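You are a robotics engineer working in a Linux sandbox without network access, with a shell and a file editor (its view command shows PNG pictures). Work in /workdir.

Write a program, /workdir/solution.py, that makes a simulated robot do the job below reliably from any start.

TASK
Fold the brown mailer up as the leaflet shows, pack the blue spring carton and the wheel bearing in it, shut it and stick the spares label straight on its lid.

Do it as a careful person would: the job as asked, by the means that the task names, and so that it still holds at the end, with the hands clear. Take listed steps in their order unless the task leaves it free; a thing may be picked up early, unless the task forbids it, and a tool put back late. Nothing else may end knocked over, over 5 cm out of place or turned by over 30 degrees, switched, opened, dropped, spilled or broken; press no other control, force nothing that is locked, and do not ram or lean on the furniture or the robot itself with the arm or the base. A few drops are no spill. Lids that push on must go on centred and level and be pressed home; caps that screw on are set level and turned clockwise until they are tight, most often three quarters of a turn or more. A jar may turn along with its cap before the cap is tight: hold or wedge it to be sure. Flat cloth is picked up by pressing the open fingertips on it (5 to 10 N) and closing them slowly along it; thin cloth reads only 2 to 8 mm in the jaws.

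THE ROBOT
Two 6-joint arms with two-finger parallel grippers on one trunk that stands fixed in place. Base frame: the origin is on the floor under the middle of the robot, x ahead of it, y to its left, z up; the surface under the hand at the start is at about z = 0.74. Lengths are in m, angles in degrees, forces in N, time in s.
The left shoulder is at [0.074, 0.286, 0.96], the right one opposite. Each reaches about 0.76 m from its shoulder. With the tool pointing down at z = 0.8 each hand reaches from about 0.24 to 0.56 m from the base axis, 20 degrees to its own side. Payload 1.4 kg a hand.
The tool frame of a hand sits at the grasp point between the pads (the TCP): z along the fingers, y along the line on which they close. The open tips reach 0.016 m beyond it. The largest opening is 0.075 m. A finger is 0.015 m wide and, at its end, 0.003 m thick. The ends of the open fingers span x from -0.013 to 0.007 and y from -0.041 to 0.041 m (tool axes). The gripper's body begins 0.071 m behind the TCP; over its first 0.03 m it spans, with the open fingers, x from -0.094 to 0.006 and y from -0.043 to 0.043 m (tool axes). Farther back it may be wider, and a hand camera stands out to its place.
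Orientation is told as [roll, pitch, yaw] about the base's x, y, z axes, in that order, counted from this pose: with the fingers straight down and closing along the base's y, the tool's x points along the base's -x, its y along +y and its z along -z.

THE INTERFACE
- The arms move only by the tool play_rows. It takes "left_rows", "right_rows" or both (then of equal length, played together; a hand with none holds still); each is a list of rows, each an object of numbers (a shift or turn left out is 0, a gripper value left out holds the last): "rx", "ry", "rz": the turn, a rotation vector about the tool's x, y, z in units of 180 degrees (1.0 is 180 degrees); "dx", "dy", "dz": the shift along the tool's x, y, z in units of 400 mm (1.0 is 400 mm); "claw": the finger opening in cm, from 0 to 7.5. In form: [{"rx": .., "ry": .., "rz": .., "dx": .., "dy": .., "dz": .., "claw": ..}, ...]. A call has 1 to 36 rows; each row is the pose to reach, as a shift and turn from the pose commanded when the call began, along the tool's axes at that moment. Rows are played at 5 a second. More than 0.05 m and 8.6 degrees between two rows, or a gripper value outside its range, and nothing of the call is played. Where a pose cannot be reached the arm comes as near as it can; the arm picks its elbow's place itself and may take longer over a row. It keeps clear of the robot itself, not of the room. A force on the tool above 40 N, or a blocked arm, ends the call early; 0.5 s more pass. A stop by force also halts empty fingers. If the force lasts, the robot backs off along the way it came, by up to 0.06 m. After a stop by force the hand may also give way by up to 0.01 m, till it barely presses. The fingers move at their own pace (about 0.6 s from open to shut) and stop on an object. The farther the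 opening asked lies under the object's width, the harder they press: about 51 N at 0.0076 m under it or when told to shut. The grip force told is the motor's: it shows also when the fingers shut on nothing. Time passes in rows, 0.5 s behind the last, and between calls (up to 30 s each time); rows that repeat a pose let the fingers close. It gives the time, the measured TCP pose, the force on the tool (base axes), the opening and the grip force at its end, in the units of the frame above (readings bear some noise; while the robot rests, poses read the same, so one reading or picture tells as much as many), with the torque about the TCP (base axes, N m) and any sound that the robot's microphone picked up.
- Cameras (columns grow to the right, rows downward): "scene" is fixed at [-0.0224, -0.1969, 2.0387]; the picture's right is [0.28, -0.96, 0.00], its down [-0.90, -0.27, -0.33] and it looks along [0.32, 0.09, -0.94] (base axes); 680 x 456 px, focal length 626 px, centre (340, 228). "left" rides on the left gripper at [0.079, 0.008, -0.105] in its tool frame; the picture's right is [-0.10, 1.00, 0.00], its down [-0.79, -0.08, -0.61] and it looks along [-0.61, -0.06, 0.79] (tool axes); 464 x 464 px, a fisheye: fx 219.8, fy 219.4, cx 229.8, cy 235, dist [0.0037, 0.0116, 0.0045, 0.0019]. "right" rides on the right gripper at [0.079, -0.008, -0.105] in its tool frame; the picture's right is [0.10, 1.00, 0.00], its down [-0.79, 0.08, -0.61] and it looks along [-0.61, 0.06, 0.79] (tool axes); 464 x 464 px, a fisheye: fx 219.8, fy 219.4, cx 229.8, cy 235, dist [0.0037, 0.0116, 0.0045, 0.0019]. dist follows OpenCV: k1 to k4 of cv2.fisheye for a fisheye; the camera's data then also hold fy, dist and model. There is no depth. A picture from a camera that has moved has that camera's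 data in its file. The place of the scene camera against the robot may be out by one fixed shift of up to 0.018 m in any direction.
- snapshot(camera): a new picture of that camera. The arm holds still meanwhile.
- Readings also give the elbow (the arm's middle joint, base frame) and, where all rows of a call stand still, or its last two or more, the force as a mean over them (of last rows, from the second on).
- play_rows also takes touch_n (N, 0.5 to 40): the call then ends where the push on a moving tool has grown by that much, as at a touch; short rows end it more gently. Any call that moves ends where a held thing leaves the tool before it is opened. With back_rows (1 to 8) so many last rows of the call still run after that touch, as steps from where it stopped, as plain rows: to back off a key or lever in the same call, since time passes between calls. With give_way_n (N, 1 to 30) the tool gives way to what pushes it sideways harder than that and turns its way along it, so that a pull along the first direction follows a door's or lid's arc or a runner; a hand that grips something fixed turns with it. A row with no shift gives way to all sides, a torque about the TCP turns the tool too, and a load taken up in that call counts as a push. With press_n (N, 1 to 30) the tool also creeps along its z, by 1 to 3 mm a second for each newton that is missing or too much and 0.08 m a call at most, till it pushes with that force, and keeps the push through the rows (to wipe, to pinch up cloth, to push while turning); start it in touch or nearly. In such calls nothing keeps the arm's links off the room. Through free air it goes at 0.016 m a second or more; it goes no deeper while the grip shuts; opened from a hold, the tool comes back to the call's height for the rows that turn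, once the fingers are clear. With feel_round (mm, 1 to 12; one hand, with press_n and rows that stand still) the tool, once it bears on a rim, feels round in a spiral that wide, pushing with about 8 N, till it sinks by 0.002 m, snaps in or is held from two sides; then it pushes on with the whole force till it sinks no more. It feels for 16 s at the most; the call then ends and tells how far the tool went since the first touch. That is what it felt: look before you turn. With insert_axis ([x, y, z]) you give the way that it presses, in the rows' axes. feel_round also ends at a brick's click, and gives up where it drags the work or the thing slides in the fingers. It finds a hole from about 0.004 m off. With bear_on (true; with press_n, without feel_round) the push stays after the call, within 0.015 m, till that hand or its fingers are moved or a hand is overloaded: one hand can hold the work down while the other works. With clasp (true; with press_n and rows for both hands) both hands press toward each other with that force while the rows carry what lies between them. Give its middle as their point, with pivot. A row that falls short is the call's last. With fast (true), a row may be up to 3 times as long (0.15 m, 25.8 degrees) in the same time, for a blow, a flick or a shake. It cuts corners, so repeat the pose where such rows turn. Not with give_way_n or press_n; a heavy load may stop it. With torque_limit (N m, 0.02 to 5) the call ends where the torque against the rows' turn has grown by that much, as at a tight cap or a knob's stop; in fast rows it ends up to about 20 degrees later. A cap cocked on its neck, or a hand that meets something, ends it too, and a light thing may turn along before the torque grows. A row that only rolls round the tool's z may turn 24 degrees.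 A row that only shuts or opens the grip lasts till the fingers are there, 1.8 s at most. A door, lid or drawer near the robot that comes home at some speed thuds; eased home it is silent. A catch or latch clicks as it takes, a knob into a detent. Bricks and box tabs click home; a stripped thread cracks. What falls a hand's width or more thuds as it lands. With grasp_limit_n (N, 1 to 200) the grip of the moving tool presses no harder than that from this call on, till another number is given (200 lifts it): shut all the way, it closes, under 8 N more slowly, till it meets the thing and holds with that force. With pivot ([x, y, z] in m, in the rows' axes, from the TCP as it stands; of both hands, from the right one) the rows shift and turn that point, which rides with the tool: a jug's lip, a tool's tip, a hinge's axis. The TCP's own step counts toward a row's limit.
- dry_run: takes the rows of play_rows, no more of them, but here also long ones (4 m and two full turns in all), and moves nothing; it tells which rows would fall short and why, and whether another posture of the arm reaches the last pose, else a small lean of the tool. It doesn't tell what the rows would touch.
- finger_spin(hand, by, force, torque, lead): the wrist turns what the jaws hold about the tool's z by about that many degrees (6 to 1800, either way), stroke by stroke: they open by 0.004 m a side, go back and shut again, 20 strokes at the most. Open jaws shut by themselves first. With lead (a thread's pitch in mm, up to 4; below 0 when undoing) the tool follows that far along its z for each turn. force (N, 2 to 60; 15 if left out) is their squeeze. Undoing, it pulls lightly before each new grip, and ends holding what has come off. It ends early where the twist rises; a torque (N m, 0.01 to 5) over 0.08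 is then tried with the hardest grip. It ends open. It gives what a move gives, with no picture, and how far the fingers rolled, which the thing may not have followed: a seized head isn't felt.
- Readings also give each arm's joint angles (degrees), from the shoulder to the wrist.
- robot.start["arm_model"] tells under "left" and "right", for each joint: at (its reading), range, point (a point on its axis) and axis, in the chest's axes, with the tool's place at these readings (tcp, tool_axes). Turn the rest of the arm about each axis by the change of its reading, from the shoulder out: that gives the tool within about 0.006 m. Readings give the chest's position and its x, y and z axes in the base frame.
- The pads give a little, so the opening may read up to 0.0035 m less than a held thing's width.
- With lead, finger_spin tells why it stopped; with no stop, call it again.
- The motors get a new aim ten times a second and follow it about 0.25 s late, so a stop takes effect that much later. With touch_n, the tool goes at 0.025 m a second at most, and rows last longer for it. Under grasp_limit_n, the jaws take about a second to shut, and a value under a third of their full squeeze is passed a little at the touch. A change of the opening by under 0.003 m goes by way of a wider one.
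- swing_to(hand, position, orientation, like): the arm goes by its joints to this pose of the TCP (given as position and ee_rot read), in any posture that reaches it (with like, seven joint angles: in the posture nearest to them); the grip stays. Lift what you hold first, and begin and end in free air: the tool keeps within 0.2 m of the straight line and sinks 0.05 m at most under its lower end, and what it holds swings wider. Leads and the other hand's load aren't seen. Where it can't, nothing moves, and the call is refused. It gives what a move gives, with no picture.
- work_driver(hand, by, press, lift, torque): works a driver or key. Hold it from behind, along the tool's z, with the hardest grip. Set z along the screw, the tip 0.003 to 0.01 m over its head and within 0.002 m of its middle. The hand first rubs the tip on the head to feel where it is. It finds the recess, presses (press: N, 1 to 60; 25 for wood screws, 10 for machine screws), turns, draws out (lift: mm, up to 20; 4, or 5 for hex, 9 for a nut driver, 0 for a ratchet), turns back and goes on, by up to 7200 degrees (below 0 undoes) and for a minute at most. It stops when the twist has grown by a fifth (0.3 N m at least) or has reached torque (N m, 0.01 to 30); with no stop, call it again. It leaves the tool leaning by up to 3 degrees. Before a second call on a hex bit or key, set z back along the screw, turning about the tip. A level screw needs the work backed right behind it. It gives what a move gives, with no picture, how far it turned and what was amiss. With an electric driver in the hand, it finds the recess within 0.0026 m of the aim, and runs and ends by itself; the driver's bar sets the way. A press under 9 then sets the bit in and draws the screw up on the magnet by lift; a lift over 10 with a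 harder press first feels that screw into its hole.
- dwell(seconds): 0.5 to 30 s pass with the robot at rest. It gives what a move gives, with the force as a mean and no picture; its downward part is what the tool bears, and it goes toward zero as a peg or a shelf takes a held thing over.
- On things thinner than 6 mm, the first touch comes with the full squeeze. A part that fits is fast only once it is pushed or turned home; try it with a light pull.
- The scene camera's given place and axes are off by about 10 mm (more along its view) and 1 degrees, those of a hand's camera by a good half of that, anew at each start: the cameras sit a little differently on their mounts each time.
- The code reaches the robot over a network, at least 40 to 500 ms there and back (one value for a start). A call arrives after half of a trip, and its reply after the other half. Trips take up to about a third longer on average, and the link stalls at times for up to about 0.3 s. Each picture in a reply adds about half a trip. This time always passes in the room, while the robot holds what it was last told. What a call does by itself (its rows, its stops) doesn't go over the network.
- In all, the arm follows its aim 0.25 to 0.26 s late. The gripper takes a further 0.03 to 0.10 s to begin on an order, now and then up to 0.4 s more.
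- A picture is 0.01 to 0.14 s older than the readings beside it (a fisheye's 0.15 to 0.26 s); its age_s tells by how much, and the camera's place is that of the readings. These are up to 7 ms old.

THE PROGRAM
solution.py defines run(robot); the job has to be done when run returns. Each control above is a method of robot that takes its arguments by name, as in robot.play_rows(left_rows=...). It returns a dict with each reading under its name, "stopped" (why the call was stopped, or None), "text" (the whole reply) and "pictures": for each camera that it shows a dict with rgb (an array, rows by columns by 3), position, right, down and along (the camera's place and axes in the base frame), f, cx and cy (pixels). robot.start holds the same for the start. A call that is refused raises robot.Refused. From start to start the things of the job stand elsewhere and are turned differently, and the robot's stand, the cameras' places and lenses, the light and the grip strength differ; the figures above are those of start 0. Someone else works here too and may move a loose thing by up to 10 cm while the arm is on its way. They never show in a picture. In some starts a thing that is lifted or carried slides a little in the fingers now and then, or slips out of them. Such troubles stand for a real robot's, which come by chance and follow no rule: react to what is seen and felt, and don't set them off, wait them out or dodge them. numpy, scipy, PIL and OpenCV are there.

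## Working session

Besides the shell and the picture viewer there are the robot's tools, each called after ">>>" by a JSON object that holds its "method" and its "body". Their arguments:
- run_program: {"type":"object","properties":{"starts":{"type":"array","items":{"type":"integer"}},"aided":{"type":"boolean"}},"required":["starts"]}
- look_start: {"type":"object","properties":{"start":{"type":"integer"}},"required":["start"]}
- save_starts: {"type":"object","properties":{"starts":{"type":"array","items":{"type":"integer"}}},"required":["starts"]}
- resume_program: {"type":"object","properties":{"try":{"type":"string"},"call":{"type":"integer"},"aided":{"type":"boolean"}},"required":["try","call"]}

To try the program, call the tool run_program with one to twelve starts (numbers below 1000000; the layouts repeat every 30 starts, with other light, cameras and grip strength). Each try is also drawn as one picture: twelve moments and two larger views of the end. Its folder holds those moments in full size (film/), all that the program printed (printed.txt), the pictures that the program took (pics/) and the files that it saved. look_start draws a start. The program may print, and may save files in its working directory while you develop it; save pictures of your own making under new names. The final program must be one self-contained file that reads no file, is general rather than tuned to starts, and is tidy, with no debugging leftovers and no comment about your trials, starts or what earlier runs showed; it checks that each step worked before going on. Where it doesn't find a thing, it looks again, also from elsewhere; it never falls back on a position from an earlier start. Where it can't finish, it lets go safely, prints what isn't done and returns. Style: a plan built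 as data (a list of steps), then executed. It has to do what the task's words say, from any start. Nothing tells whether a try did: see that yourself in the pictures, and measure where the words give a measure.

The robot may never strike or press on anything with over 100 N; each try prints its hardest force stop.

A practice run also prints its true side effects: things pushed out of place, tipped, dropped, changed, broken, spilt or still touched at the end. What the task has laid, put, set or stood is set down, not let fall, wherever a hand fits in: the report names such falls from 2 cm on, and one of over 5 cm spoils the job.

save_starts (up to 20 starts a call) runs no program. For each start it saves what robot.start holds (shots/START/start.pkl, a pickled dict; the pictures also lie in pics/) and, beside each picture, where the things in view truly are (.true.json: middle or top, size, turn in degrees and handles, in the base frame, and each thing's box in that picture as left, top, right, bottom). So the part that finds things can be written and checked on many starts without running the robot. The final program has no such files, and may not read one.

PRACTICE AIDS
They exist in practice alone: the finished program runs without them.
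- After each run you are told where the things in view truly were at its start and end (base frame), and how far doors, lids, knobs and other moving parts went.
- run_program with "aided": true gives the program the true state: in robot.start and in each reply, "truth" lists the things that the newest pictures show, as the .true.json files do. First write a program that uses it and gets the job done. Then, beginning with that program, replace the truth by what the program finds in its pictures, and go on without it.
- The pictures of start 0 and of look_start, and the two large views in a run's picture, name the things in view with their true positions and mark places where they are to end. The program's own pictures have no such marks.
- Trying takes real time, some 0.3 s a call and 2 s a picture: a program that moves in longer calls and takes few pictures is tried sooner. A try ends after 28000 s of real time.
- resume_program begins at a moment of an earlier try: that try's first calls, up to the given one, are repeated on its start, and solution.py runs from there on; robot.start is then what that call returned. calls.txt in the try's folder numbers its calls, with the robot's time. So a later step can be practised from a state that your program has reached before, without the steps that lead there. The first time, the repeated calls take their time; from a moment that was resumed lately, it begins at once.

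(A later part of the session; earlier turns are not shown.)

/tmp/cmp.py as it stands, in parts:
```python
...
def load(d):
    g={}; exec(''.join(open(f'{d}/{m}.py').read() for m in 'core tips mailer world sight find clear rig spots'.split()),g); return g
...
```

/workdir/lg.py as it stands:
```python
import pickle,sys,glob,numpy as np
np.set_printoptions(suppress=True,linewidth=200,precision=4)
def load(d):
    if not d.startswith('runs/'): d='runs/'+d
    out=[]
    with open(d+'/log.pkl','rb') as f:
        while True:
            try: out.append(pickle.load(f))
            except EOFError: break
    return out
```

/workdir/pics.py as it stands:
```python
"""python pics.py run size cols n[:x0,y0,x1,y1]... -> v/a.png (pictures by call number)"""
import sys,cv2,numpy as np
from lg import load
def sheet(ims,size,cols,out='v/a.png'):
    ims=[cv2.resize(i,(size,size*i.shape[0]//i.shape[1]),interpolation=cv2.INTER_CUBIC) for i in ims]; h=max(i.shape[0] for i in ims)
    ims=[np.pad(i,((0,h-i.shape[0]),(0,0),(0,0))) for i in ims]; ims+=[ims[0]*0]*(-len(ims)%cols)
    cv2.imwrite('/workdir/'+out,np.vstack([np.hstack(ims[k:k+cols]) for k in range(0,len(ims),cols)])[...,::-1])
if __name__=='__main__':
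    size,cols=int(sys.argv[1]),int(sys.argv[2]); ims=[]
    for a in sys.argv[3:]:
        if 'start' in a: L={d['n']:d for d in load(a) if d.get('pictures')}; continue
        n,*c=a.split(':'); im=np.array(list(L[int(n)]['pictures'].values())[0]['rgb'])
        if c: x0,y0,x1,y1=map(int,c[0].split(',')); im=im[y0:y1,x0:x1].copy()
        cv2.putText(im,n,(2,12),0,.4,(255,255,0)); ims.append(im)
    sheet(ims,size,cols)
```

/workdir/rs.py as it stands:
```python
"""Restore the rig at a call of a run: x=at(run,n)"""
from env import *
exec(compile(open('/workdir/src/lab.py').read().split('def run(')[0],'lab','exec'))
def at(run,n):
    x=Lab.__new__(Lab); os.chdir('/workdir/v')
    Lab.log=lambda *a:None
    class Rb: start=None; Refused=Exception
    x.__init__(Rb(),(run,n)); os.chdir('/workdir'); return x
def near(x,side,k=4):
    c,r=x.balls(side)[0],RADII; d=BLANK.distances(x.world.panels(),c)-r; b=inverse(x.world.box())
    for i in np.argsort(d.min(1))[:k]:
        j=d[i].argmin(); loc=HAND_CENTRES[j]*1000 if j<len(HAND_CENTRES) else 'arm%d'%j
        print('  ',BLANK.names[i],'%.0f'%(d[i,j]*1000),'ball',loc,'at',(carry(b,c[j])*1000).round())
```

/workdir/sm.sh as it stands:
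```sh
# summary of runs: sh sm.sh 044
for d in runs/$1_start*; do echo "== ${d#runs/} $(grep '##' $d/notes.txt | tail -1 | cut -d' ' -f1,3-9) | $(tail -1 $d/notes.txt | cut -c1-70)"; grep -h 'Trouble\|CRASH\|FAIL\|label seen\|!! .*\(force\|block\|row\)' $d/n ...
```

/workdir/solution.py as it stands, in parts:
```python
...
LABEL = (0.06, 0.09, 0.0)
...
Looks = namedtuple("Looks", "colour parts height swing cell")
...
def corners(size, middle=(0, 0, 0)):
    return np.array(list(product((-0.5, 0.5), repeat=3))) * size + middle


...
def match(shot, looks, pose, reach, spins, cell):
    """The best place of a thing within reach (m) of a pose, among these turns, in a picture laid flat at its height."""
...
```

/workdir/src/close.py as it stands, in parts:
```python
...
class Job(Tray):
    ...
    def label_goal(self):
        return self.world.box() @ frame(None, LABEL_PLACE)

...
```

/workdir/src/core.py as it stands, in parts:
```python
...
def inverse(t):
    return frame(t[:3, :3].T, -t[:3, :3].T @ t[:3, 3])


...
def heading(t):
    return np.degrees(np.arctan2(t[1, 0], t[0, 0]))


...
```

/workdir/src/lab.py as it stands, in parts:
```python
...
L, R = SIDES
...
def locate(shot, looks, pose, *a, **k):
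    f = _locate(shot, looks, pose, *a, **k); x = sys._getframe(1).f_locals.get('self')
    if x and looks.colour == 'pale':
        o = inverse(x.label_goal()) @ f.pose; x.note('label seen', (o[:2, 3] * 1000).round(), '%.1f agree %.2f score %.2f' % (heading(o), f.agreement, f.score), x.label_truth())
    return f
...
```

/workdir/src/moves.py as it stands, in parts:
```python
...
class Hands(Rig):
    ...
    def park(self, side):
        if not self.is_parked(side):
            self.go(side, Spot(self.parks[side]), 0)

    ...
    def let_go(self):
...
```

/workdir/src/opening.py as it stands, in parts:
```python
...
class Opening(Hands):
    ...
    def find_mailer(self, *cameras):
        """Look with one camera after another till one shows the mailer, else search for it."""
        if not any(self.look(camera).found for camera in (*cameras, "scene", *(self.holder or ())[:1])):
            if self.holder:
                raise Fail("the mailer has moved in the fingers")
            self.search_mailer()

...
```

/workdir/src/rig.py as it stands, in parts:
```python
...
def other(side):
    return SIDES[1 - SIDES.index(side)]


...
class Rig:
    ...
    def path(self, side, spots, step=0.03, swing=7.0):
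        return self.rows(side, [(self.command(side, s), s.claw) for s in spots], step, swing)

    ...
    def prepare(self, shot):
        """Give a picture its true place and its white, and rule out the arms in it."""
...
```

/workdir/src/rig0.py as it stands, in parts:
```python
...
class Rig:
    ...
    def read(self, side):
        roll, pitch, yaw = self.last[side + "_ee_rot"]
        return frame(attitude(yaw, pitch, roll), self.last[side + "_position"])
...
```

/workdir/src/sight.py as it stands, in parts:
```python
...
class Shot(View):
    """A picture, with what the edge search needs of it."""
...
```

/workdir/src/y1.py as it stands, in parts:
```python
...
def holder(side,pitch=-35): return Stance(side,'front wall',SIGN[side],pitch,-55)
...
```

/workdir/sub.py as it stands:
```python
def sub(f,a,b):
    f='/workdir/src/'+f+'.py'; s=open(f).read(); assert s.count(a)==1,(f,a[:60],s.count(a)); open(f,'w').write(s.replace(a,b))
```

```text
truly, parts that move: brown mailer front wall turns from 90 (shut) to 0 (open) degrees: 0 at the start, 0 to 145.3 on the way, 86 at the end; brown mailer left inner wall turns from 90 (shut) to 0 (open) degrees: 0 at the start, -0.1 to 110.2 on the way, 97.6 at the end; brown mailer left front ear turns from 90 (shut) to 0 (open) degrees: -0 at the start, -20.3 to 172 on the way, 89.5 at the end; brown mailer left wall top turns from 90 (shut) to 0 (open) degrees: 0 at the start, -0.1 to 98.3 on the way, 81.7 at the end; brown mailer left outer wall turns from 90 (shut) to 0 (open) degrees: -0 at the start, -0.1 to 90.6 on the way, 89.6 at the end; brown mailer left back ear turns from 90 (shut) to 0 (open) degrees: 0 at the start, -5.2 to 168.9 on the way, 89.5 at the end; brown mailer right front ear turns from 90 (shut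) to 0 (open) degrees: -0 at the start, -20.3 to 165.7 on the way, 89.5 at the end; brown mailer left lid wing turns from 90 (shut) to 0 (open) degrees: 0 at the start, 0 to 163.6 on the way, 98 at the end

start 313: the program ran to its end; ended at 1073 s after 483 calls; force stops 0; side effects: none; picture: runs/072_start313/film.png
truly, at the start (base frame, m): brown mailer middle [0.319, -0.082, 0.741], turned -116.0 degrees; blue spring carton middle [0.434, 0.166, 0.749], turned -123.0 degrees; brown mailer inside top [0.322, -0.083, 0.743], turned -116.0 degrees; wheel bearing middle [0.299, 0.234, 0.748], turned -103.0 degrees; spares label middle [0.384, -0.402, 0.815], turned -92.0 degrees; brown mailer right back ear middle [0.343, -0.222, 0.741], turned to 0.0 degrees (shut 90.0, open 0.0); brown mailer right outer wall middle [0.264, -0.192, 0.741], turned to -0.0 degrees (shut 90.0, open 0.0); brown mailer right wall top middle [0.249, -0.221, 0.741], turned to 0.0 degrees (shut 90.0, open 0.0); brown mailer right lid wing middle [0.426, -0.251, 0.741], turned to 0.0 degrees (shut 90.0, open 0.0); brown mailer back wall middle [0.396, -0.12, 0.741], turned to -0.0 degrees (shut 90.0, open 0.0); brown mailer right inner wall middle [0.235, -0.25, 0.741], turned to 0.0 degrees (shut 90.0, open 0.0); brown mailer lid middle [0.471, -0.158, 0.741], turned to -0.0 degrees (shut 90.0, open 0.0); brown mailer left front ear middle [0.294, 0.059, 0.741], turned to -0.0 degrees (shut 90.0, open 0.0); brown mailer right front ear middle [0.192, -0.147, 0.741], turned to -0.0 degrees (shut 90.0, open 0.0); brown mailer left inner wall middle [0.402, 0.087, 0.741], turned to 0.0 degrees (shut 90.0, open 0.0); brown mailer left wall top middle [0.388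, 0.058, 0.741], turned to 0.0 degrees (shut 90.0, open 0.0)
truly, at the end (base frame, m): brown mailer middle [0.437, 0.049, 0.741], turned -80.0 degrees; spares label middle [0.442, 0.026, 0.8], turned -81.0 degrees; label feeder middle [0.422, -0.404, 0.777], turned -92.0 degrees; brown mailer left wall top middle [0.422, 0.138, 0.801], turned to 81.8 degrees (shut 90.0, open 0.0); brown mailer left outer wall middle [0.421, 0.141, 0.771], turned to 89.6 degrees (shut 90.0, open 0.0); brown mailer left inner wall middle [0.422, 0.134, 0.772], turned to 97.4 degrees (shut 90.0, open 0.0); brown mailer left back ear middle [0.452, 0.143, 0.769], turned to 89.5 degrees (shut 90.0, open 0.0); brown mailer left lid wing middle [0.424, 0.126, 0.777], turned to 99.7 degrees (shut 90.0, open 0.0)
truly, parts that move: brown mailer right back ear turns from 90 (shut) to 0 (open) degrees: 0 at the start, -1.2 to 172 on the way, 89.5 at the end; brown mailer right outer wall turns from 90 (shut) to 0 (open) degrees: -0 at the start, -0 to 90.7 on the way, 89.6 at the end; brown mailer right wall top turns from 90 (shut) to 0 (open) degrees: 0 at the start, 0 to 97.8 on the way, 81.7 at the end; brown mailer right lid wing turns from 90 (shut) to 0 (open) degrees: 0 at the start, 0 to 172 on the way, 98.9 at the end; brown mailer back wall turns from 90 (shut) to 0 (open) degrees: -0 at the start, -0.1 to 138.1 on the way, 91.3 at the end; brown mailer right inner wall turns from 90 (shut) to 0 (open) degrees: 0 at the start, 0 to 109.5 on the way, 97.6 at the end; brown mailer lid turns from 90 (shut) to 0 (open) degrees: -0 at the start, -1.2 to 91.2 on the way, 91.1 at the end; brown mailer left front ear turns from 90 (shut) to 0 (open) degrees: -0 at the start, -17.4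 to 171.8 on the way, 89.5 at the end

start 315: the program ran to its end; ended at 1046 s after 492 calls; force stops 0; side effects: none; picture: runs/072_start315/film.png
truly, at the start (base frame, m): brown mailer middle [0.446, -0.049, 0.741], turned -59.0 degrees; blue spring carton middle [0.511, 0.268, 0.749], turned -79.0 degrees; brown mailer inside top [0.449, -0.047, 0.743], turned -59.0 degrees; wheel bearing middle [0.426, 0.336, 0.748], turned -114.0 degrees; spares label middle [0.518, -0.362, 0.815], turned -66.0 degrees; brown mailer front wall middle [0.373, -0.093, 0.741], turned to 0.0 degrees (shut 90.0, open 0.0); brown mailer left front ear middle [0.314, 0.006, 0.741], turned to -0.0 degrees (shut 90.0, open 0.0); brown mailer right front ear middle [0.433, -0.191, 0.741], turned to -0.0 degrees (shut 90.0, open 0.0); brown mailer left outer wall middle [0.383, 0.057, 0.741], turned to -0.0 degrees (shut 90.0, open 0.0); brown mailer right outer wall middle [0.51, -0.154, 0.741], turned to -0.0 degrees (shut 90.0, open 0.0); brown mailer left wall top middle [0.366, 0.085, 0.741], turned to 0.0 degrees (shut 90.0, open 0.0); brown mailer right wall top middle [0.526, -0.182, 0.741], turned to 0.0 degrees (shut 90.0, open 0.0); brown mailer back wall middle [0.52, -0.004, 0.741], turned to -0.0 degrees (shut 90.0, open 0.0); brown mailer left inner wall middle [0.349, 0.113, 0.741], turned to 0.0 degrees (shut 90.0, open 0.0); brown mailer right inner wall middle [0.543, -0.21, 0.741], turned to 0.0 degrees (shut 90.0, open 0.0); brown mailer left back ear middle [0.459, 0.093, 0.741], turned to 0.0 degrees (shut 90.0, open 0.0)
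truly, at the end (base frame, m): brown mailer middle [0.435, 0.038, 0.741], turned -83.0 degrees; spares label middle [0.44, 0.021, 0.8], turned -82.0 degrees; label feeder middle [0.553, -0.347, 0.777], turned -66.0 degrees; brown mailer left wall top middle [0.424, 0.127, 0.801], turned to 81.4 degrees (shut 90.0, open 0.0); brown mailer left outer wall middle [0.423, 0.131, 0.771], turned to 89.6 degrees (shut 90.0, open 0.0); brown mailer left inner wall middle [0.424, 0.124, 0.773], turned to 97.9 degrees (shut 90.0, open 0.0); brown mailer left back ear middle [0.454, 0.131, 0.769], turned to 89.5 degrees (shut 90.0, open 0.0); brown mailer left lid wing middle [0.426, 0.116, 0.777], turned to 99.4 degrees (shut 90.0, open 0.0)
truly, parts that move: brown mailer front wall turns from 90 (shut) to 0 (open) degrees: 0 at the start, 0 to 145.8 on the way, 85.9 at the end; brown mailer left front ear turns from 90 (shut) to 0 (open) degrees: -0 at the start, -21.7 to 170.4 on the way, 89.5 at the end; brown mailer right front ear turns from 90 (shut) to 0 (open) degrees: -0 at the start, -21.7 to 161.8 on the way, 89.5 at the end; brown mailer left outer wall turns from 90 (shut) to 0 (open) degrees: -0 at the start, -0.6 to 90.6 on the way, 89.6 at the end; brown mailer right outer wall turns from 90 (shut) to 0 (open) degrees: -0 at the start, -0 to 90.5 on the way, 89.6 at the end; brown mailer left wall top turns from 90 (shut) to 0 (open) degrees: 0 at the start, 0 to 98.3 on the way, 81.4 at the end; brown mailer right wall top turns from 90 (shut) to 0 (open) degrees: 0 at the start, 0 to 98.8 on the way, 81.5 at the end; brown mailer back wall turns from 90 (shut) to 0 (open) degrees: -0 at the start, -0.1 to 138.6 on the way, 91.2 at the end

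start 317: the program ran to its end; ended at 1151 s after 494 calls; force stops 0; side effects: none; picture: runs/072_start317/film.png
truly, at the start (base frame, m): brown mailer middle [0.394, -0.019, 0.741], turned -112.0 degrees; blue spring carton middle [0.547, 0.258, 0.749], turned 174.0 degrees; brown mailer inside top [0.398, -0.021, 0.743], turned -112.0 degrees; wheel bearing middle [0.384, 0.38, 0.748], turned 13.0 degrees; spares label middle [0.322, -0.323, 0.815], turned -96.0 degrees; brown mailer right outer wall middle [0.348, -0.133, 0.741], turned to -0.0 degrees (shut 90.0, open 0.0); brown mailer right front ear middle [0.272, -0.094, 0.741], turned to -0.0 degrees (shut 90.0, open 0.0); brown mailer right wall top middle [0.336, -0.164, 0.741], turned to 0.0 degrees (shut 90.0, open 0.0); brown mailer left front ear middle [0.358, 0.119, 0.741], turned to -0.0 degrees (shut 90.0, open 0.0); brown mailer right inner wall middle [0.324, -0.194, 0.741], turned to 0.0 degrees (shut 90.0, open 0.0); brown mailer left inner wall middle [0.464, 0.155, 0.741], turned to 0.0 degrees (shut 90.0, open 0.0); brown mailer left wall top middle [0.452, 0.125, 0.741], turned to 0.0 degrees (shut 90.0, open 0.0); brown mailer left outer wall middle [0.44, 0.095, 0.741], turned to -0.0 degrees (shut 90.0, open 0.0); brown mailer right back ear middle [0.43, -0.157, 0.741], turned to 0.0 degrees (shut 90.0, open 0.0); brown mailer front wall middle [0.314, 0.013, 0.741], turned to 0.0 degrees (shut 90.0, open 0.0); brown mailer back wall middle [0.474, -0.051, 0.741], turned to -0.0 degrees (shut 90.0, open 0.0)
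truly, at the end (base frame, m): brown mailer middle [0.428, 0.029, 0.741], turned -79.0 degrees; spares label middle [0.424, 0.008, 0.8], turned -80.0 degrees; label feeder middle [0.36, -0.326, 0.777], turned -95.0 degrees; brown mailer left wall top middle [0.41, 0.118, 0.801], turned to 81.7 degrees (shut 90.0, open 0.0); brown mailer left outer wall middle [0.41, 0.121, 0.771], turned to 89.6 degrees (shut 90.0, open 0.0); brown mailer left back ear middle [0.441, 0.124, 0.769], turned to 89.5 degrees (shut 90.0, open 0.0); brown mailer left inner wall middle [0.411, 0.114, 0.772], turned to 97.6 degrees (shut 90.0, open 0.0); brown mailer left lid wing middle [0.413, 0.107, 0.777], turned to 98.1 degrees (shut 90.0, open 0.0)
truly, parts that move: brown mailer right outer wall turns from 90 (shut) to 0 (open) degrees: -0 at the start, -0 to 90.7 on the way, 89.6 at the end; brown mailer right front ear turns from 90 (shut) to 0 (open) degrees: -0 at the start, -18.4 to 166.5 on the way, 89.5 at the end; brown mailer right wall top turns from 90 (shut) to 0 (open) degrees: 0 at the start, 0 to 94.9 on the way, 80.5 at the end; brown mailer left front ear turns from 90 (shut) to 0 (open) degrees: -0 at the start, -18.4 to 172 on the way, 89.5 at the end; brown mailer right inner wall turns from 90 (shut) to 0 (open) degrees: 0 at the start, 0 to 110.9 on the way, 98.7 at the end; brown mailer left inner wall turns from 90 (shut) to 0 (open) degrees: 0 at the start, 0 to 109.2 on the way, 97.6 at the end; brown mailer left wall top turns from 90 (shut) to 0 (open) degrees: 0 at the start, -0.1 to 98.2 on the way, 81.7 at the end; brown mailer left outer wall turns from 90 (shut) to 0 (open) degrees: -0 at the start, -0.1 to 90.5 on the way, 89.6 at the end

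start 323: the program ran to its end; ended at 1064 s after 492 calls; force stops 0; side effects: none; picture: runs/072_start323/film.png
truly, at the start (base frame, m): brown mailer middle [0.41, 0.038, 0.741], turned -60.0 degrees; blue spring carton middle [0.571, 0.287, 0.749], turned 35.0 degrees; brown mailer inside top [0.413, 0.04, 0.743], turned -60.0 degrees; wheel bearing middle [0.467, 0.452, 0.748], turned 141.0 degrees; spares label middle [0.349, -0.265, 0.815], turned -73.0 degrees; brown mailer front wall middle [0.335, -0.005, 0.741], turned to 0.0 degrees (shut 90.0, open 0.0); brown mailer left inner wall middle [0.317, 0.201, 0.741], turned to 0.0 degrees (shut 90.0, open 0.0); brown mailer right front ear middle [0.393, -0.104, 0.741], turned to -0.0 degrees (shut 90.0, open 0.0); brown mailer left wall top middle [0.333, 0.173, 0.741], turned to 0.0 degrees (shut 90.0, open 0.0); brown mailer left front ear middle [0.28, 0.096, 0.741], turned to -0.0 degrees (shut 90.0, open 0.0); brown mailer left outer wall middle [0.349, 0.145, 0.741], turned to -0.0 degrees (shut 90.0, open 0.0); brown mailer left back ear middle [0.427, 0.179, 0.741], turned to 0.0 degrees (shut 90.0, open 0.0); label feeder middle [0.385, -0.254, 0.777], turned -73.0 degrees; brown mailer right outer wall middle [0.471, -0.069, 0.741], turned to -0.0 degrees (shut 90.0, open 0.0); brown mailer right wall top middle [0.487, -0.098, 0.741], turned to 0.0 degrees (shut 90.0, open 0.0); brown mailer left lid wing middle [0.508, 0.212, 0.741], turned to 0.0 degrees (shut 90.0, open 0.0)
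truly, at the end (base frame, m): brown mailer middle [0.428, 0.045, 0.741], turned -80.0 degrees; spares label middle [0.428, 0.027, 0.8], turned -80.0 degrees; label feeder middle [0.385, -0.254, 0.777], turned -72.0 degrees; brown mailer left wall top middle [0.412, 0.134, 0.801], turned to 81.7 degrees (shut 90.0, open 0.0); brown mailer left outer wall middle [0.412, 0.138, 0.771], turned to 89.6 degrees (shut 90.0, open 0.0); brown mailer left inner wall middle [0.413, 0.131, 0.772], turned to 97.5 degrees (shut 90.0, open 0.0); brown mailer left back ear middle [0.443, 0.139, 0.769], turned to 89.5 degrees (shut 90.0, open 0.0); brown mailer left lid wing middle [0.415, 0.121, 0.777], turned to 103.1 degrees (shut 90.0, open 0.0)
truly, parts that move: brown mailer front wall turns from 90 (shut) to 0 (open) degrees: 0 at the start, 0 to 144.4 on the way, 85.5 at the end; brown mailer left inner wall turns from 90 (shut) to 0 (open) degrees: 0 at the start, 0 to 111.1 on the way, 97.5 at the end; brown mailer right front ear turns from 90 (shut) to 0 (open) degrees: -0 at the start, -18 to 161.3 on the way, 89.5 at the end; brown mailer left wall top turns from 90 (shut) to 0 (open) degrees: 0 at the start, -0.1 to 97.8 on the way, 81.7 at the end; brown mailer left front ear turns from 90 (shut) to 0 (open) degrees: -0 at the start, -18 to 165.2 on the way, 89.5 at the end; brown mailer left outer wall turns from 90 (shut) to 0 (open) degrees: -0 at the start, -0.1 to 90.7 on the way, 89.6 at the end; brown mailer left back ear turns from 90 (shut) to 0 (open) degrees: 0 at the start, -4.8 to 172 on the way, 89.5 at the end; brown mailer right outer wall turns from 90 (shut) to 0 (open) degrees: -0 at the start, -0 to 90.6 on the way, 89.6 at the end

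start 324: the program ran to its end; ended at 1170 s after 534 calls; force stops 0; side effects: none; picture: runs/072_start324/film.png
truly, at the start (base frame, m): brown mailer middle [0.497, -0.021, 0.741], turned 144.0 degrees; blue spring carton middle [0.611, 0.383, 0.749], turned 150.0 degrees; brown mailer inside top [0.495, -0.024, 0.743], turned 144.0 degrees; wheel bearing middle [0.513, 0.194, 0.748], turned 139.0 degrees; spares label middle [0.478, -0.434, 0.815], turned -51.0 degrees; brown mailer right lid wing middle [0.313, -0.098, 0.741], turned to 0.0 degrees (shut 90.0, open 0.0); brown mailer lid middle [0.397, -0.158, 0.741], turned to -0.0 degrees (shut 90.0, open 0.0); brown mailer tuck flap middle [0.349, -0.223, 0.741], turned to -0.0 degrees (shut 90.0, open 0.0); brown mailer right back ear middle [0.355, -0.021, 0.741], turned to 0.0 degrees (shut 90.0, open 0.0); brown mailer back wall middle [0.447, -0.09, 0.741], turned to -0.0 degrees (shut 90.0, open 0.0); brown mailer right inner wall middle [0.346, 0.09, 0.741], turned to 0.0 degrees (shut 90.0, open 0.0); brown mailer left lid wing middle [0.48, -0.22, 0.741], turned to 0.0 degrees (shut 90.0, open 0.0); brown mailer right wall top middle [0.372, 0.071, 0.741], turned to 0.0 degrees (shut 90.0, open 0.0); brown mailer right outer wall middle [0.398, 0.052, 0.741], turned to -0.0 degrees (shut 90.0, open 0.0); brown mailer right front ear middle [0.455, 0.115, 0.741], turned to -0.0 degrees (shut 90.0, open 0.0); brown mailer left back ear middle [0.54, -0.157, 0.741], turned to 0.0 degrees (shut 90.0, open 0.0)
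truly, at the end (base frame, m): brown mailer middle [0.441, 0.025, 0.741], turned -84.0 degrees; spares label middle [0.441, 0.003, 0.8], turned -79.0 degrees; label feeder middle [0.505, -0.412, 0.777], turned -50.0 degrees; brown mailer left wall top middle [0.432, 0.114, 0.801], turned to 81.9 degrees (shut 90.0, open 0.0); brown mailer left outer wall middle [0.431, 0.118, 0.771], turned to 89.6 degrees (shut 90.0, open 0.0); brown mailer left inner wall middle [0.432, 0.11, 0.772], turned to 97.3 degrees (shut 90.0, open 0.0)
truly, parts that move: brown mailer right lid wing turns from 90 (shut) to 0 (open) degrees: 0 at the start, 0 to 167.7 on the way, 99 at the end; brown mailer lid turns from 90 (shut) to 0 (open) degrees: -0 at the start, -1.7 to 91.1 on the way, 91.1 at the end; brown mailer tuck flap turns from 90 (shut) to 0 (open) degrees: -0 at the start, -0 to 111.1 on the way, 88.4 at the end; brown mailer right back ear turns from 90 (shut) to 0 (open) degrees: 0 at the start, -1.1 to 172 on the way, 89.5 at the end; brown mailer back wall turns from 90 (shut) to 0 (open) degrees: -0 at the start, -0.2 to 137.7 on the way, 91.3 at the end; brown mailer right inner wall turns from 90 (shut) to 0 (open) degrees: 0 at the start, 0 to 109.7 on the way, 96.3 at the end; brown mailer left lid wing turns from 90 (shut) to 0 (open) degrees: 0 at the start, 0 to 167.8 on the way, 100.6 at the end; brown mailer right wall top turns from 90 (shut) to 0 (open) degrees: 0 at the start, -0.1 to 98.7 on the way, 82.9 at the end
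```

```bash
cd /workdir; sh sm.sh 072 | cut -c1-150
```

```text
== 072_start300 513 t1151 The mailer is packed, shut and | 514 label true [6. 4. -2.] 1.0
322 T: pack the carton: the carton isn't in the hand
478 label seen [5. 5.] 0.5 agree 0.98 score 0.74 true [5. 8. 10.] 1.9
513 label seen [5. 4.] 1.6 agree 0.95 score 0.79 true [6. 4. -2.] 1.0
== 072_start301 466 t1169 The mailer is packed, shut and | 467 label true [2. 1. -2.] -1.0
431 label seen [2. 1.] -1.0 agree 0.98 score 0.80 true [2. 4. 12.] -1.0
466 label seen [2. -0.] -0.8 agree 0.98 score 0.86 true [2. 1. -2.] -1.0
== 072_start303 520 t1293 The mailer is packed, shut and | 521 label true [7. -2. -2.] -0.2
251 !! stopped in the force on the tool passed its limit at 40 N (the readings
321 !! stopped in the force on the tool passed its limit at 40 N (the readings
485 label seen [6. -2.] -3.4 agree 0.96 score 0.75 None
520 label seen [7. -3.] -0.3 agree 0.99 score 0.86 true [7. -2. -2.] -0.2
== 072_start305 466 t1062 The mailer is packed, shut and | 467 label true [-2. -3. -2.] -3.0
417 label seen [4. -0.] 5.0 agree 0.92 score 0.70 true [2. 1. 14.] 0.6
431 label seen [0. -1.] -0.3 agree 0.93 score 0.71 true [-2. 1. 13.] -3.4
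466 label seen [-2. -4.] -3.7 agree 0.95 score 0.82 true [-2. -3. -2.] -3.0
== 072_start306 462 t1131 The mailer is packed, shut and | 463 label true [8. -0. -2.] -2.0
427 label seen [7. 1.] -3.1 agree 0.98 score 0.78 None
462 label seen [8. -1.] -2.1 agree 0.93 score 0.80 true [8. -0. -2.] -2.0
== 072_start309 362 t799 Not done: turn the feeder till | 363 label true [181. 104. 13.] 173.1
296 T: turn the feeder till a hand can take its label: the feeder has moved
320 T: turn the feeder till a hand can take its label: the mailer isn't to be seen
341 T: turn the feeder till a hand can take its label: the mailer isn't to be seen
362 T: turn the feeder till a hand can take its label: the mailer isn't to be seen
  x3 Trouble while trying to turn the feeder till a hand can take its label: the mailer isn't to be seen
== 072_start310 485 t1068 The mailer is packed, shut and | 486 label true [-3. -0. -2.] 0.1
450 label seen [-3. 1.] -0.5 agree 0.98 score 0.79 true [-3. 3. 12.] 0.4
485 label seen [-3. -1.] 0.3 agree 0.99 score 0.88 true [-3. -0. -2.] 0.1
== 072_start313 482 t1072 The mailer is packed, shut and | 483 label true [7. 1. -2.] -1.0
143 T: stand the back wall up: there is no room to raise the back wall
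447 label seen [6. 2.] -1.3 agree 0.98 score 0.79 true [6. 4. 10.] -0.7
482 label seen [6. 1.] 0.2 agree 0.98 score 0.85 true [7. 1. -2.] -1.0
== 072_start315 491 t1046 The mailer is packed, shut and | 492 label true [0. 3. -2.] 0.8
456 label seen [2. 4.] 1.9 agree 0.98 score 0.78 true [-0. 5. 10.] 0.6
491 label seen [1. 2.] 0.3 agree 0.99 score 0.83 true [0. 3. -2.] 0.8
== 072_start317 493 t1142 Not done: see that the label | 494 label true [3. -8. -2.] -1.0
448 label seen [3. -7.] -4.4 agree 0.97 score 0.78 None
483 label seen [2. -9.] -1.3 agree 0.98 score 0.82 true [3. -8. -2.] -1.0
484 label seen [2. -9.] -1.3 agree 0.98 score 0.82 true [3. -8. -2.] -1.0
484 T: see that the label sits straight: it didn't take
486 label seen [3. -9.] -1.3 agree 0.98 score 0.82 true [3. -8. -2.] -1.0
487 label seen [3. -9.] -1.3 agree 0.98 score 0.82 true [3. -8. -2.] -1.0
487 T: see that the label sits straight: it didn't take
489 label seen [3. -9.] -1.3 agree 0.98 score 0.82 true [3. -8. -2.] -1.0
490 label seen [3. -9.] -1.3 agree 0.98 score 0.82 true [3. -8. -2.] -1.0
490 T: see that the label sits straight: it didn't take
492 label seen [3. -9.] -1.1 agree 0.98 score 0.82 true [3. -8. -2.] -1.0
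493 label seen [3. -9.] -1.1 agree 0.98 score 0.82 true [3. -8. -2.] -1.0
493 T: see that the label sits straight: it didn't take
  x2 see that the label sits straight
  x2 see that the label sits straight
  x2 see that the label sits straight
  x2 see that the label sits straight
== 072_start323 491 t1063 The mailer is packed, shut and | 492 label true [1. -3. -2.] 0.0
456 label seen [2. -2.] 0.3 agree 0.99 score 0.81 true [2. 0. 12.] 0.3
491 label seen [1. -3.] 0.3 agree 0.98 score 0.84 true [1. -3. -2.] 0.0
== 072_start324 533 t1164 Not done: see that the label | 534 label true [4. -2. -2.] 4.9
33 T: get the bearing out of the way: the bearing isn't in the hand
178 T: stand the back wall up: there is no room to raise the back wall
488 label seen [3. 2.] 2.3 agree 0.91 score 0.66 None
523 label seen [5. -3.] 5.0 agree 0.94 score 0.71 true [4. -2. -2.] 4.9
524 label seen [5. -3.] 5.0 agree 0.93 score 0.70 true [4. -2. -2.] 4.9
524 T: see that the label sits straight: it didn't take
526 label seen [5. -3.] 6.0 agree 0.93 score 0.70 true [4. -2. -2.] 4.9
527 label seen [5. -2.] 6.0 agree 0.93 score 0.70 true [4. -2. -2.] 4.9
527 T: see that the label sits straight: it didn't take
529 label seen [5. -2.] 5.0 agree 0.94 score 0.71 true [4. -2. -2.] 4.9
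530 label seen [5. -2.] 5.0 agree 0.93 score 0.70 true [4. -2. -2.] 4.9
530 T: see that the label sits straight: it didn't take
532 label seen [5. -1.] 5.0 agree 0.93 score 0.71 true [4. -2. -2.] 4.9
533 label seen [5. -1.] 5.0 agree 0.92 score 0.69 true [4. -2. -2.] 4.9
533 T: see that the label sits straight: it didn't take
  x2 see that the label sits straight
  x2 see that the label sits straight
  x2 see that the label sits straight
  x2 see that the label sits straight
```

```bash
cd /workdir && awk '$1>=288 && $1<=303' runs/072_start309/notes.txt | cut -c1-200; python pics.py 340 3 072_start309 293 294 295 296 297 298 299 2>&1 | tail -3
```

```text
288 pinch_s L[-96 -19 6]g17/0F[0 0 -1]
289 roll_si L[-94 -8 14]g34/0F[-1 -2 -1]
290 roll_si L[-93 -16 50]g34/0F[0 1 -1]
291 roll_si L[-90 -17 80]g34/0F[1 4 -2]
292 look l 111 0.99 6 [1 1 1] dbox -6 -8 -1.3
292 ## t683 click the left wall's tabs home
292 chose label_way None -4 none
292 chose label_way None -4 none
292 ## t683 turn the feeder till a hand can take its label
292 chose turn_feeder (right 16 90 -1 315) 7 other arm
294 go R[92 -58 59]g9/23F[-2 3 -1] lwt=80 box 395 41 -87 tilt3
296 look r 0 0.00 0 LOST [0 0 0] dbox 10 467 48.7
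296 see feeder r [-26. -8.] -5
296 ## t700 Trouble while trying to turn the feeder till a hand can take its label: the feeder has moved
297 back_of R[536 -118 137]g9/24F[1 1 0] liw=96 box 419 -431 -138 tilt60
298 back_of R[536 -120 135]g34/0F[1 1 0] riw=98 box 437 -444 -151 tilt65
299 back_of R[559 -126 182]g34/0F[-1 0 -1] liw=99 box 394 -624 89 tilt86
300 look s 0 0.00 0 LOST dbox 33 663 -177.4
    n,*c=a.split(':'); im=np.array(list(L[int(n)]['pictures'].values())[0]['rgb'])
                                        ~^^^^^^^^
KeyError: 293
```

```bash
cd /workdir && cat > e1.py <<'E'
from sub import sub
sub('moves','''    def let_go(self):
        side, stance = self.holder.side, self.holder
''','''    def let_go(self):
        if not self.holder:
            return
        side, stance = self.holder.side, self.holder
''')
sub('close','''        if self.holder:
            self.let_go()
        self.park("left")
        self.find_mailer()
''','''        self.let_go()
        self.park("left")
        self.find_mailer()
''')
sub('close','''        side = shove.side
        self.park(other(side))
''','''        side = shove.side
        self.let_go()
        self.park(other(side))
''')
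E
python e1.py; awk '$1>=474 && $1<=497' runs/072_start324/notes.txt | cut -c1-140; cat pics.py
```

```text
474 look r 42 0.98 0 [0 0 0] dbox -12 -4 -0.2
474 see feeder r [-13. -5.] -0
475 trace R[489 -64 93]g31/0F[-3 -1 1]
476 trace R[480 -49 80]g31/0F[0 0 1]
477 trace R[471 -36 74]g31/0F[-1 -1 0]
478 take_la R[473 -37 92]g0/56F[0 0 0]
479 take_la R[490 -66 165]g0/56F[-1 1 0] rlw=101
481 look s 81 0.99 0 dbox -10 -5 -0.3
481 ## t1087 lay the label on the lid
481 chose label_way ((right label -1 15 0 0.0) 54 52 -20) 6 joint 6
483 look r 131 0.99 3 [0 0 1] tf-4
484 trace R[17 -31 138]g0/56F[0 0 2] bw=91 l=91 liw=97 riw=96 rlw=99
485 trace R[17 -31 133]g0/56F[0 0 1]
486 trace R[16 -31 132]g0/56F[1 0 1]
487 trace R[16 -31 80]g0/57F[0 0 2]
488 look s 80 0.99 0 tf-4
488 label seen [3. 2.] 2.3 agree 0.91 score 0.66 None
490 look l 72 0.96 4 [-1 1 0] dbox -10 -5 -0.4 tf-4
491 dab L[7 25 85]g0/43F[1 1 0] tf=89 rlw=101 box 441 25 -84
492 dab L[3 22 62]g0/43F[-1 0 5]
493 lay_lab R[17 -31 85]g16/0F[0 1 -2]
494 lay_lab R[17 -46 87]g16/0F[-1 1 -2]
495 lay_lab R[16 -59 92]g16/0F[1 1 -3]
496 lay_lab R[16 -86 104]g16/0F[0 0 -1]
497 lay_lab L[1 19 82]g0/43F[-1 -4 -1]
"""python pics.py run size cols n[:x0,y0,x1,y1]... -> v/a.png (pictures by call number)"""
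import sys,cv2,numpy as np
from lg import load
def sheet(ims,size,cols,out='v/a.png'):
    ims=[cv2.resize(i,(size,size*i.shape[0]//i.shape[1]),interpolation=cv2.INTER_CUBIC) for i in ims]; h=max(i.shape[0] for i in ims)
    ims=[np.pad(i,((0,h-i.shape[0]),(0,0),(0,0))) for i in ims]; ims+=[ims[0]*0]*(-len(ims)%cols)
    cv2.imwrite('/workdir/'+out,np.vstack([np.hstack(ims[k:k+cols]) for k in range(0,len(ims),cols)])[...,::-1])
if __name__=='__main__':
    size,cols=int(sys.argv[1]),int(sys.argv[2]); ims=[]
    for a in sys.argv[3:]:
        if 'start' in a: L={d['n']:d for d in load(a) if d.get('pictures')}; continue
        n,*c=a.split(':'); im=np.array(list(L[int(n)]['pictures'].values())[0]['rgb'])
        if c: x0,y0,x1,y1=map(int,c[0].split(',')); im=im[y0:y1,x0:x1].copy()
        cv2.putText(im,n,(2,12),0,.4,(255,255,0)); ims.append(im)
    sheet(ims,size,cols)
```

```bash
cd /workdir && python pics.py 400 3 072_start324 474 483 490 488:230,130,430,330 523:230,130,430,330 072_start317 450
```

```text
(no output)
```

View /workdir/v/a.png

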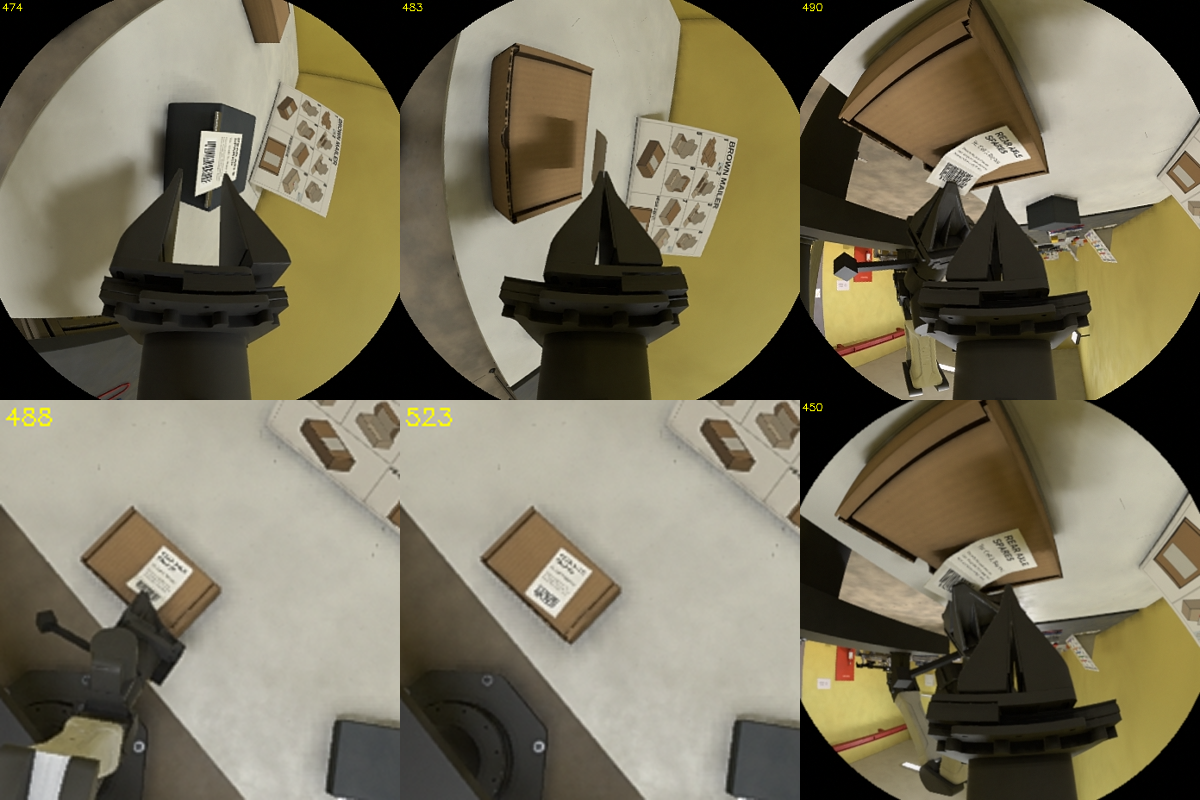

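```bash
cd /workdir && cat > v/t72.py <<'E'
import sys,glob,re; sys.path.insert(0,'/workdir')
from rs import *
import pickle
out=[]
for d in sorted(glob.glob('runs/06[49]_start*')+glob.glob('runs/072_start*')):
    if not os.path.isdir(d): continue
    run=d[5:]; t=open(d+'/notes.txt').read().splitlines()
    k=[i for i,l in enumerate(t) if 'press the label down' in l and 'Not done' not in l]
    if not k or 'label true' not in t[-1]: continue
    seen=[i for i,l in enumerate(t[:k[0]]) if 'label seen' in l][-1]
    m=[l.split() for l in t[seen:k[0]] if re.match(r'\d+ look [lr]',l)]
    if not m: continue
    ns=int(t[seen].split()[0]); n=int(m[0][0]); L={r['n']:r for r in load(run) if r.get('pictures')}
    row=dict(run=run,true=[float(v) for v in re.findall(r'-?\d+\.?\d*',t[-1].split('true')[1])])
    for key,nn in (('s',ns),('m',n)):
        x=at(run,nn); cam,pic=list(L[nn]['pictures'].items())[0]
        sh=x.prepare(Shot(pic,cam,x.world)); row[key]=(sh,x.label_goal())
    o=[]
    for key in 'sm':
        sh,goal=row[key]
        for y0 in (0,15,25):
            lk=Looks("pale", [(corners(LABEL), 0), (corners((0.06, 0.045-y0/1000, 0), (0, 0.0225+y0/2000, 0)), 1)], 0.0622, 25, 0.002)
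            f=locate(sh,lk,goal,0.025); e=inverse(goal)@f.pose
            o.append('%3.0f %3.0f %5.1f a%2.0f|'%(e[0,3]*1000-row['true'][0],e[1,3]*1000-row['true'][1],heading(e)-row['true'][3],f.agreement*99))
    print('%-13s'%run,'%3.0f %3.0f %5.1f ||'%tuple(np.array(row['true'])[[0,1,3]]),*o,flush=True)
E
python v/t72.py 2>&1 | tail -40; sed -n '/^class Shot/,/^def follow/p' src/sight.py | head -90
```

```text
064_start11    -1   3   0.1 ||   1   1   2.8 a95|   1   1   2.8 a94|   2   1   2.8 a94|   1   1  -1.8 a65|   1   0  -0.1 a65|   1   0  -0.1 a65|
064_start26    -2  -1   1.0 ||   2   1   0.9 a96|   2   1   0.9 a96|   1   0   0.3 a96|  -0   1  -2.3 a70|  -0   0  -1.5 a69|   0   0  -1.0 a69|
064_start27    -2   5  -1.1 ||   1   1   0.3 a97|   1   1  -0.2 a97|   1   1  -0.2 a96|   1   0  -0.8 a77|   1   0  -1.0 a77|   1   0  -0.8 a77|
064_start34     9   1   2.7 ||  -3   0  -0.8 a98|  -3   0  -0.8 a98|  -3  -0  -0.9 a98|   0   0  -0.6 a80|   0   0  -0.6 a80|   0   0  -0.6 a79|
064_start37     1  -4   0.1 ||   0   1   0.9 a98|   0   0   0.9 a98|   0   0   1.2 a98|   2   1   1.5 a66|   1   0   0.7 a66|   1   0   0.2 a66|
064_start38    -1   3  -1.9 ||   3   1  -0.5 a96|   3   1  -0.5 a96|   3   0  -0.4 a96|   1  -0  -0.7 a73|   1  -0  -0.7 a73|   1  -1  -0.7 a73|
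064_start42    -1   3  -0.7 ||   2   1   2.6 a94|   2   1   2.7 a94|   2   1   1.7 a94|   1   0  -0.6 a68|   1  -0   0.2 a68|   1  -0  -0.3 a68|
064_start46     0  -1  -0.2 ||   0   1   0.7 a97|   0   1   0.7 a97|   0   0   0.2 a97|   0   0  -0.1 a74|  -0   0  -0.1 a74|   0   0  -0.1 a74|
064_start48     2   2  -1.0 ||   1  -1   1.3 a97|   1  -1   1.6 a97|   1  -1   1.3 a97|   1  -1  -0.9 a82|   1  -1  -0.9 a81|   1  -2  -0.9 a81|
069_start2      2   1  -0.1 ||   2   3   2.5 a96|   2   2   2.0 a96|   2   2   1.4 a96|   3   1   1.1 a74|   3   1   1.2 a74|   3   1   1.2 a74|
069_start21     3  -0  -0.0 ||   2   3   1.9 a92|   2   3   3.1 a92|   2   2   3.1 a92|   1  -0   0.1 a67|   1  -0  -0.7 a66|   1  -0   0.0 a66|
069_start219  -14 -11  -7.0 || -18  11  -3.7 a50| -16   7  24.0 a73| -16   2  22.4 a86|   5  12  37.3 a51|  19   6  37.3 a51|  25   4  37.3 a52|
069_start244    2  -4  -0.1 ||   0   2  -1.8 a88|   1   2  -1.7 a90| -30  37  -0.9 a49|   2   0   0.1 a72|   2  -0  -0.4 a72|   2  -0  -0.4 a72|
069_start28     2   3  -1.0 ||   2   2  -0.0 a96|   2   2  -0.0 a96|   2   1  -0.0 a96|   4   1  -1.1 a70|   4   0  -0.1 a70|   4   0  -0.3 a70|
069_start29    -0   1   0.8 ||  -1   1  -0.9 a96|  -1   1  -0.8 a96|  -1   0  -0.8 a96|  -0   0  -1.1 a80|  -0   0  -1.3 a79|  -0  -0  -0.8 a79|
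069_start32     2  -1   1.1 ||   0   2   1.5 a92|   0   2   1.4 a92|  -0   2  -0.0 a93|   2   0   2.3 a68|   1   0   2.1 a67|   1  -0   2.1 a67|
069_start44    -3  -3  -0.9 ||   3   4   5.3 a92|   4   4   5.3 a92|   4   3   5.3 a92|  -0   1   0.3 a76|   0   1   0.6 a76|   0   0   0.6 a76|
069_start48     1   1  -0.8 ||   1   1   1.3 a96|   1   0   0.3 a96|   1   0   1.1 a96|   1  -0  -0.5 a74|   1  -0  -0.5 a74|   1  -0  -0.5 a74|
072_start300    6   4   1.0 ||  -1   1  -0.5 a97|  -1   1  -0.5 a97|  -1   1  -0.5 a96|  -0   1  -0.2 a80|  -0   1  -0.4 a80|  -0   0   0.1 a80|
072_start301    2   1  -1.0 ||   0   0  -0.0 a97|   1   0   1.0 a97|   1  -0   0.7 a97|   1   0  -1.2 a69|   2  -0   0.1 a68|   2  -0   1.1 a68|
072_start303    7  -2  -0.2 ||  -1   0  -3.2 a95|  -1   0  -3.2 a95|  -1  -0  -2.4 a94|  -1   1  -4.8 a77|  -1   0  -3.8 a77|  -1  -0  -3.9 a75|
072_start305   -2  -3  -3.0 ||   2   2   2.7 a92|   2   2   2.4 a92|   2   1   1.4 a92|   1   0  -1.7 a75|   0   0  -1.7 a75|   1  -0  -0.4 a76|
072_start306    8  -0  -2.0 ||  -1   1  -1.1 a97|  -1   1  -0.9 a97|  -1   0  -0.9 a97|   0   0  -1.6 a78|   1  -0  -0.6 a78|   1  -0  -0.5 a78|
072_start310   -3  -0   0.1 ||  -0   1  -0.6 a97|  -0   0  -0.6 a97|  -0   0  -0.6 a97|  -0  -0  -1.6 a71|   0  -1  -0.6 a71|   1  -1  -0.1 a71|
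072_start313    7   1  -1.0 ||  -1   1  -0.3 a97|  -1   1  -0.3 a97|  -1   1  -0.3 a97|   0   0   0.2 a84|   0  -0   0.7 a85|   0  -0   0.2 a84|
072_start315    0   3   0.8 ||   2   1   1.1 a97|   2   0   1.1 a97|   2   0   1.1 a97|   1  -1  -1.6 a78|   1  -1  -1.6 a77|   1  -1  -0.8 a78|
072_start317    3  -8  -1.0 ||  -0   1  -3.4 a96|  -1   1  -3.4 a96|  -0   0  -2.9 a96|  -1   4  -9.7 a69|  -0   1  -4.4 a66|   3  -1   0.9 a68|
072_start323    1  -3   0.0 ||   1   1   0.3 a98|   0   1   0.0 a98|   0   1   0.0 a98|   0   2  -2.7 a76|   0   1  -2.7 a75|   1   1  -0.9 a76|
072_start324    4  -2   4.9 ||  -1   4  -2.6 a90|  -2   3  -3.0 a91|  -1   3  -2.6 a91|  -1   2  -4.9 a76|  -1   2  -4.1 a75|  -1   2  -4.1 a74|
class Shot(View):
    """A picture, with what the edge search needs of it."""

    def __init__(self, data, camera, world):
        super().__init__(data)
        self.camera, self.given = camera, self.pose
        if camera in SIDES:
            self.joints = world.chains[camera].solve(self.given @ inverse(world.mounts[camera]))
        self.smooth = cv2.GaussianBlur(self.rgb.astype("f4"), (0, 0), 0.7)
        self.light, self.blue = self.smooth.mean(-1), self.smooth[..., 2].copy()
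        self.hidden = np.zeros(self.light.shape, "f4")
        self.white = self.redness = self.paleness = self.card = None

    def balance(self, white):
        """Take this colour for the table's. Card is redder than that even in shadow, and paleness rises at its edge."""
        red, green, _ = np.moveaxis((self.smooth + 4) / (white + 4), -1, 0).astype("f4")
        self.white, self.redness = white, np.log(red / green)
        self.paleness = self.blue + CHROMA * float(white.mean()) * (green - red)
        self.card = self.evidence("card")

    def table_colour(self):
        """The colour of the bare table, if the picture shows much of it."""
        x, y = np.meshgrid(np.arange(0.34, 0.62, 0.01), np.arange(-0.5, 0.5, 0.01))
        pixels = self.project(np.stack([x, y, 0 * x + TABLE], -1))
        colours = sample(self.smooth, pixels)[self.inside(pixels) & (sample(self.hidden, pixels) == 0)]
        if len(colours) > 500:
            low, high = np.percentile(colours[:, 2], (72, 92))
            return np.median(colours[(colours[:, 2] >= low) & (colours[:, 2] <= high)], 0)
        return np.full(3, 255.0)

    def rise(self, points, step):
        """How much paler the picture is a step beyond these points than a step before them; NaN where it can't tell."""
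        pixels = [self.project(points + way) for way in (-step, step)]
        before, beyond = (np.where(self.inside(p) & (sample(self.hidden, p) == 0), sample(self.blue, p) + 5, np.nan) for p in pixels)
        return np.log(beyond / before)

    def hide(self, centres, radii):
        """Rule out what these balls cover."""
        local = carry(inverse(self.pose), centres)
        room = np.square(local).sum(1) - np.square(radii)
        ahead = room > np.square(radii)
        height, width = self.light.shape
        rays = self.rays(np.stack(np.meshgrid(np.arange(0.5, width, 2), np.arange(0.5, height, 2)), -1))
        covered = (rays @ local[ahead].T > np.sqrt(room[ahead])).any(-1)
        self.hidden = np.maximum(self.hidden, cv2.resize(covered.astype("f4"), (width, height)))

    def evidence(self, colour):
        """For each pixel, whether it has this colour (1) or not (-1); 0 where it can't tell."""
        red, green, blue = np.moveaxis(np.log((self.smooth + 4) / (self.white + 4)), -1, 0)
        light = self.light / self.white.mean()
        lit = np.clip((light - 0.15) / 0.1, 0, 1)
        redness, warmth = red - green, red - blue
        if colour == "card":
            value = np.minimum.reduce([(redness - 0.09) / 0.03, (0.4 - redness) / 0.05, (0.62 - green + blue) / 0.1])
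        elif colour == "pale":
            value = (0.07 - redness) / 0.04
        elif colour == "dark":
            value, lit = (0.48 - light) / 0.14, 1
        else:
            value = grey_closing((-warmth - 0.3) / 0.15, 9) if colour == "blue" else (redness - 0.33) / 0.1
            lit = np.clip((light - 0.08) / 0.08, 0, 1)
        return (np.clip(value, -1, 1) * lit * (1 - self.hidden)).astype("f4")

    def inside(self, pixels, margin=6):
        height, width = self.light.shape
        ok = (pixels > margin).all(-1) & (pixels < np.array([width, height]) - margin).all(-1)
        return ok & (np.linalg.norm(pixels - self.centre, axis=-1) < 228 if self.dist is not None else True)


class Edges:
    """The edges of the mailer that a picture should show, for one guess of the state."""

    def __init__(self, world, shot, x):
        panels, camera = world.panels(x), world.camera(shot, x)
        eye, owners = camera[:3, 3], panels[BLANK.owner]
        axes = owners[:, :3, :3]
        local_eye = np.einsum("nji,nj->ni", axes, eye - owners[:, :3, 3])
        cut_seen = ((local_eye - BLANK.points) * BLANK.normals).sum(1) > 0
        level = np.where((local_eye[:, 2] > CARD / 2) != cut_seen, CARD, 0.0)
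        points = np.einsum("nij,nj->ni", axes, BLANK.points + level[:, None] * UP) + owners[:, :3, 3]
        ways = np.einsum("nij,nj->ni", axes, np.cross(UP, BLANK.normals))
        into = np.einsum("nij,nj->ni", axes, -0.002 * BLANK.normals + (CARD / 2 - level[:, None]) * UP)
        to_camera = inverse(camera)
        pixels = shot.pixels(carry(to_camera, points))
        slopes = np.stack([(shot.pixels(carry(to_camera, points + 1e-5 * e)) - pixels) / 1e-5 for e in np.eye(3)], -1)
        along = np.einsum("nij,nj->ni", slopes, ways)
        across = np.c_[along[:, 1], -along[:, 0]] / (np.linalg.norm(along, axis=1, keepdims=True) + 1e-9)
        across *= -np.sign((across * np.einsum("nij,nj->ni", slopes, into)).sum(1))[:, None]

        def behind(offset):
```

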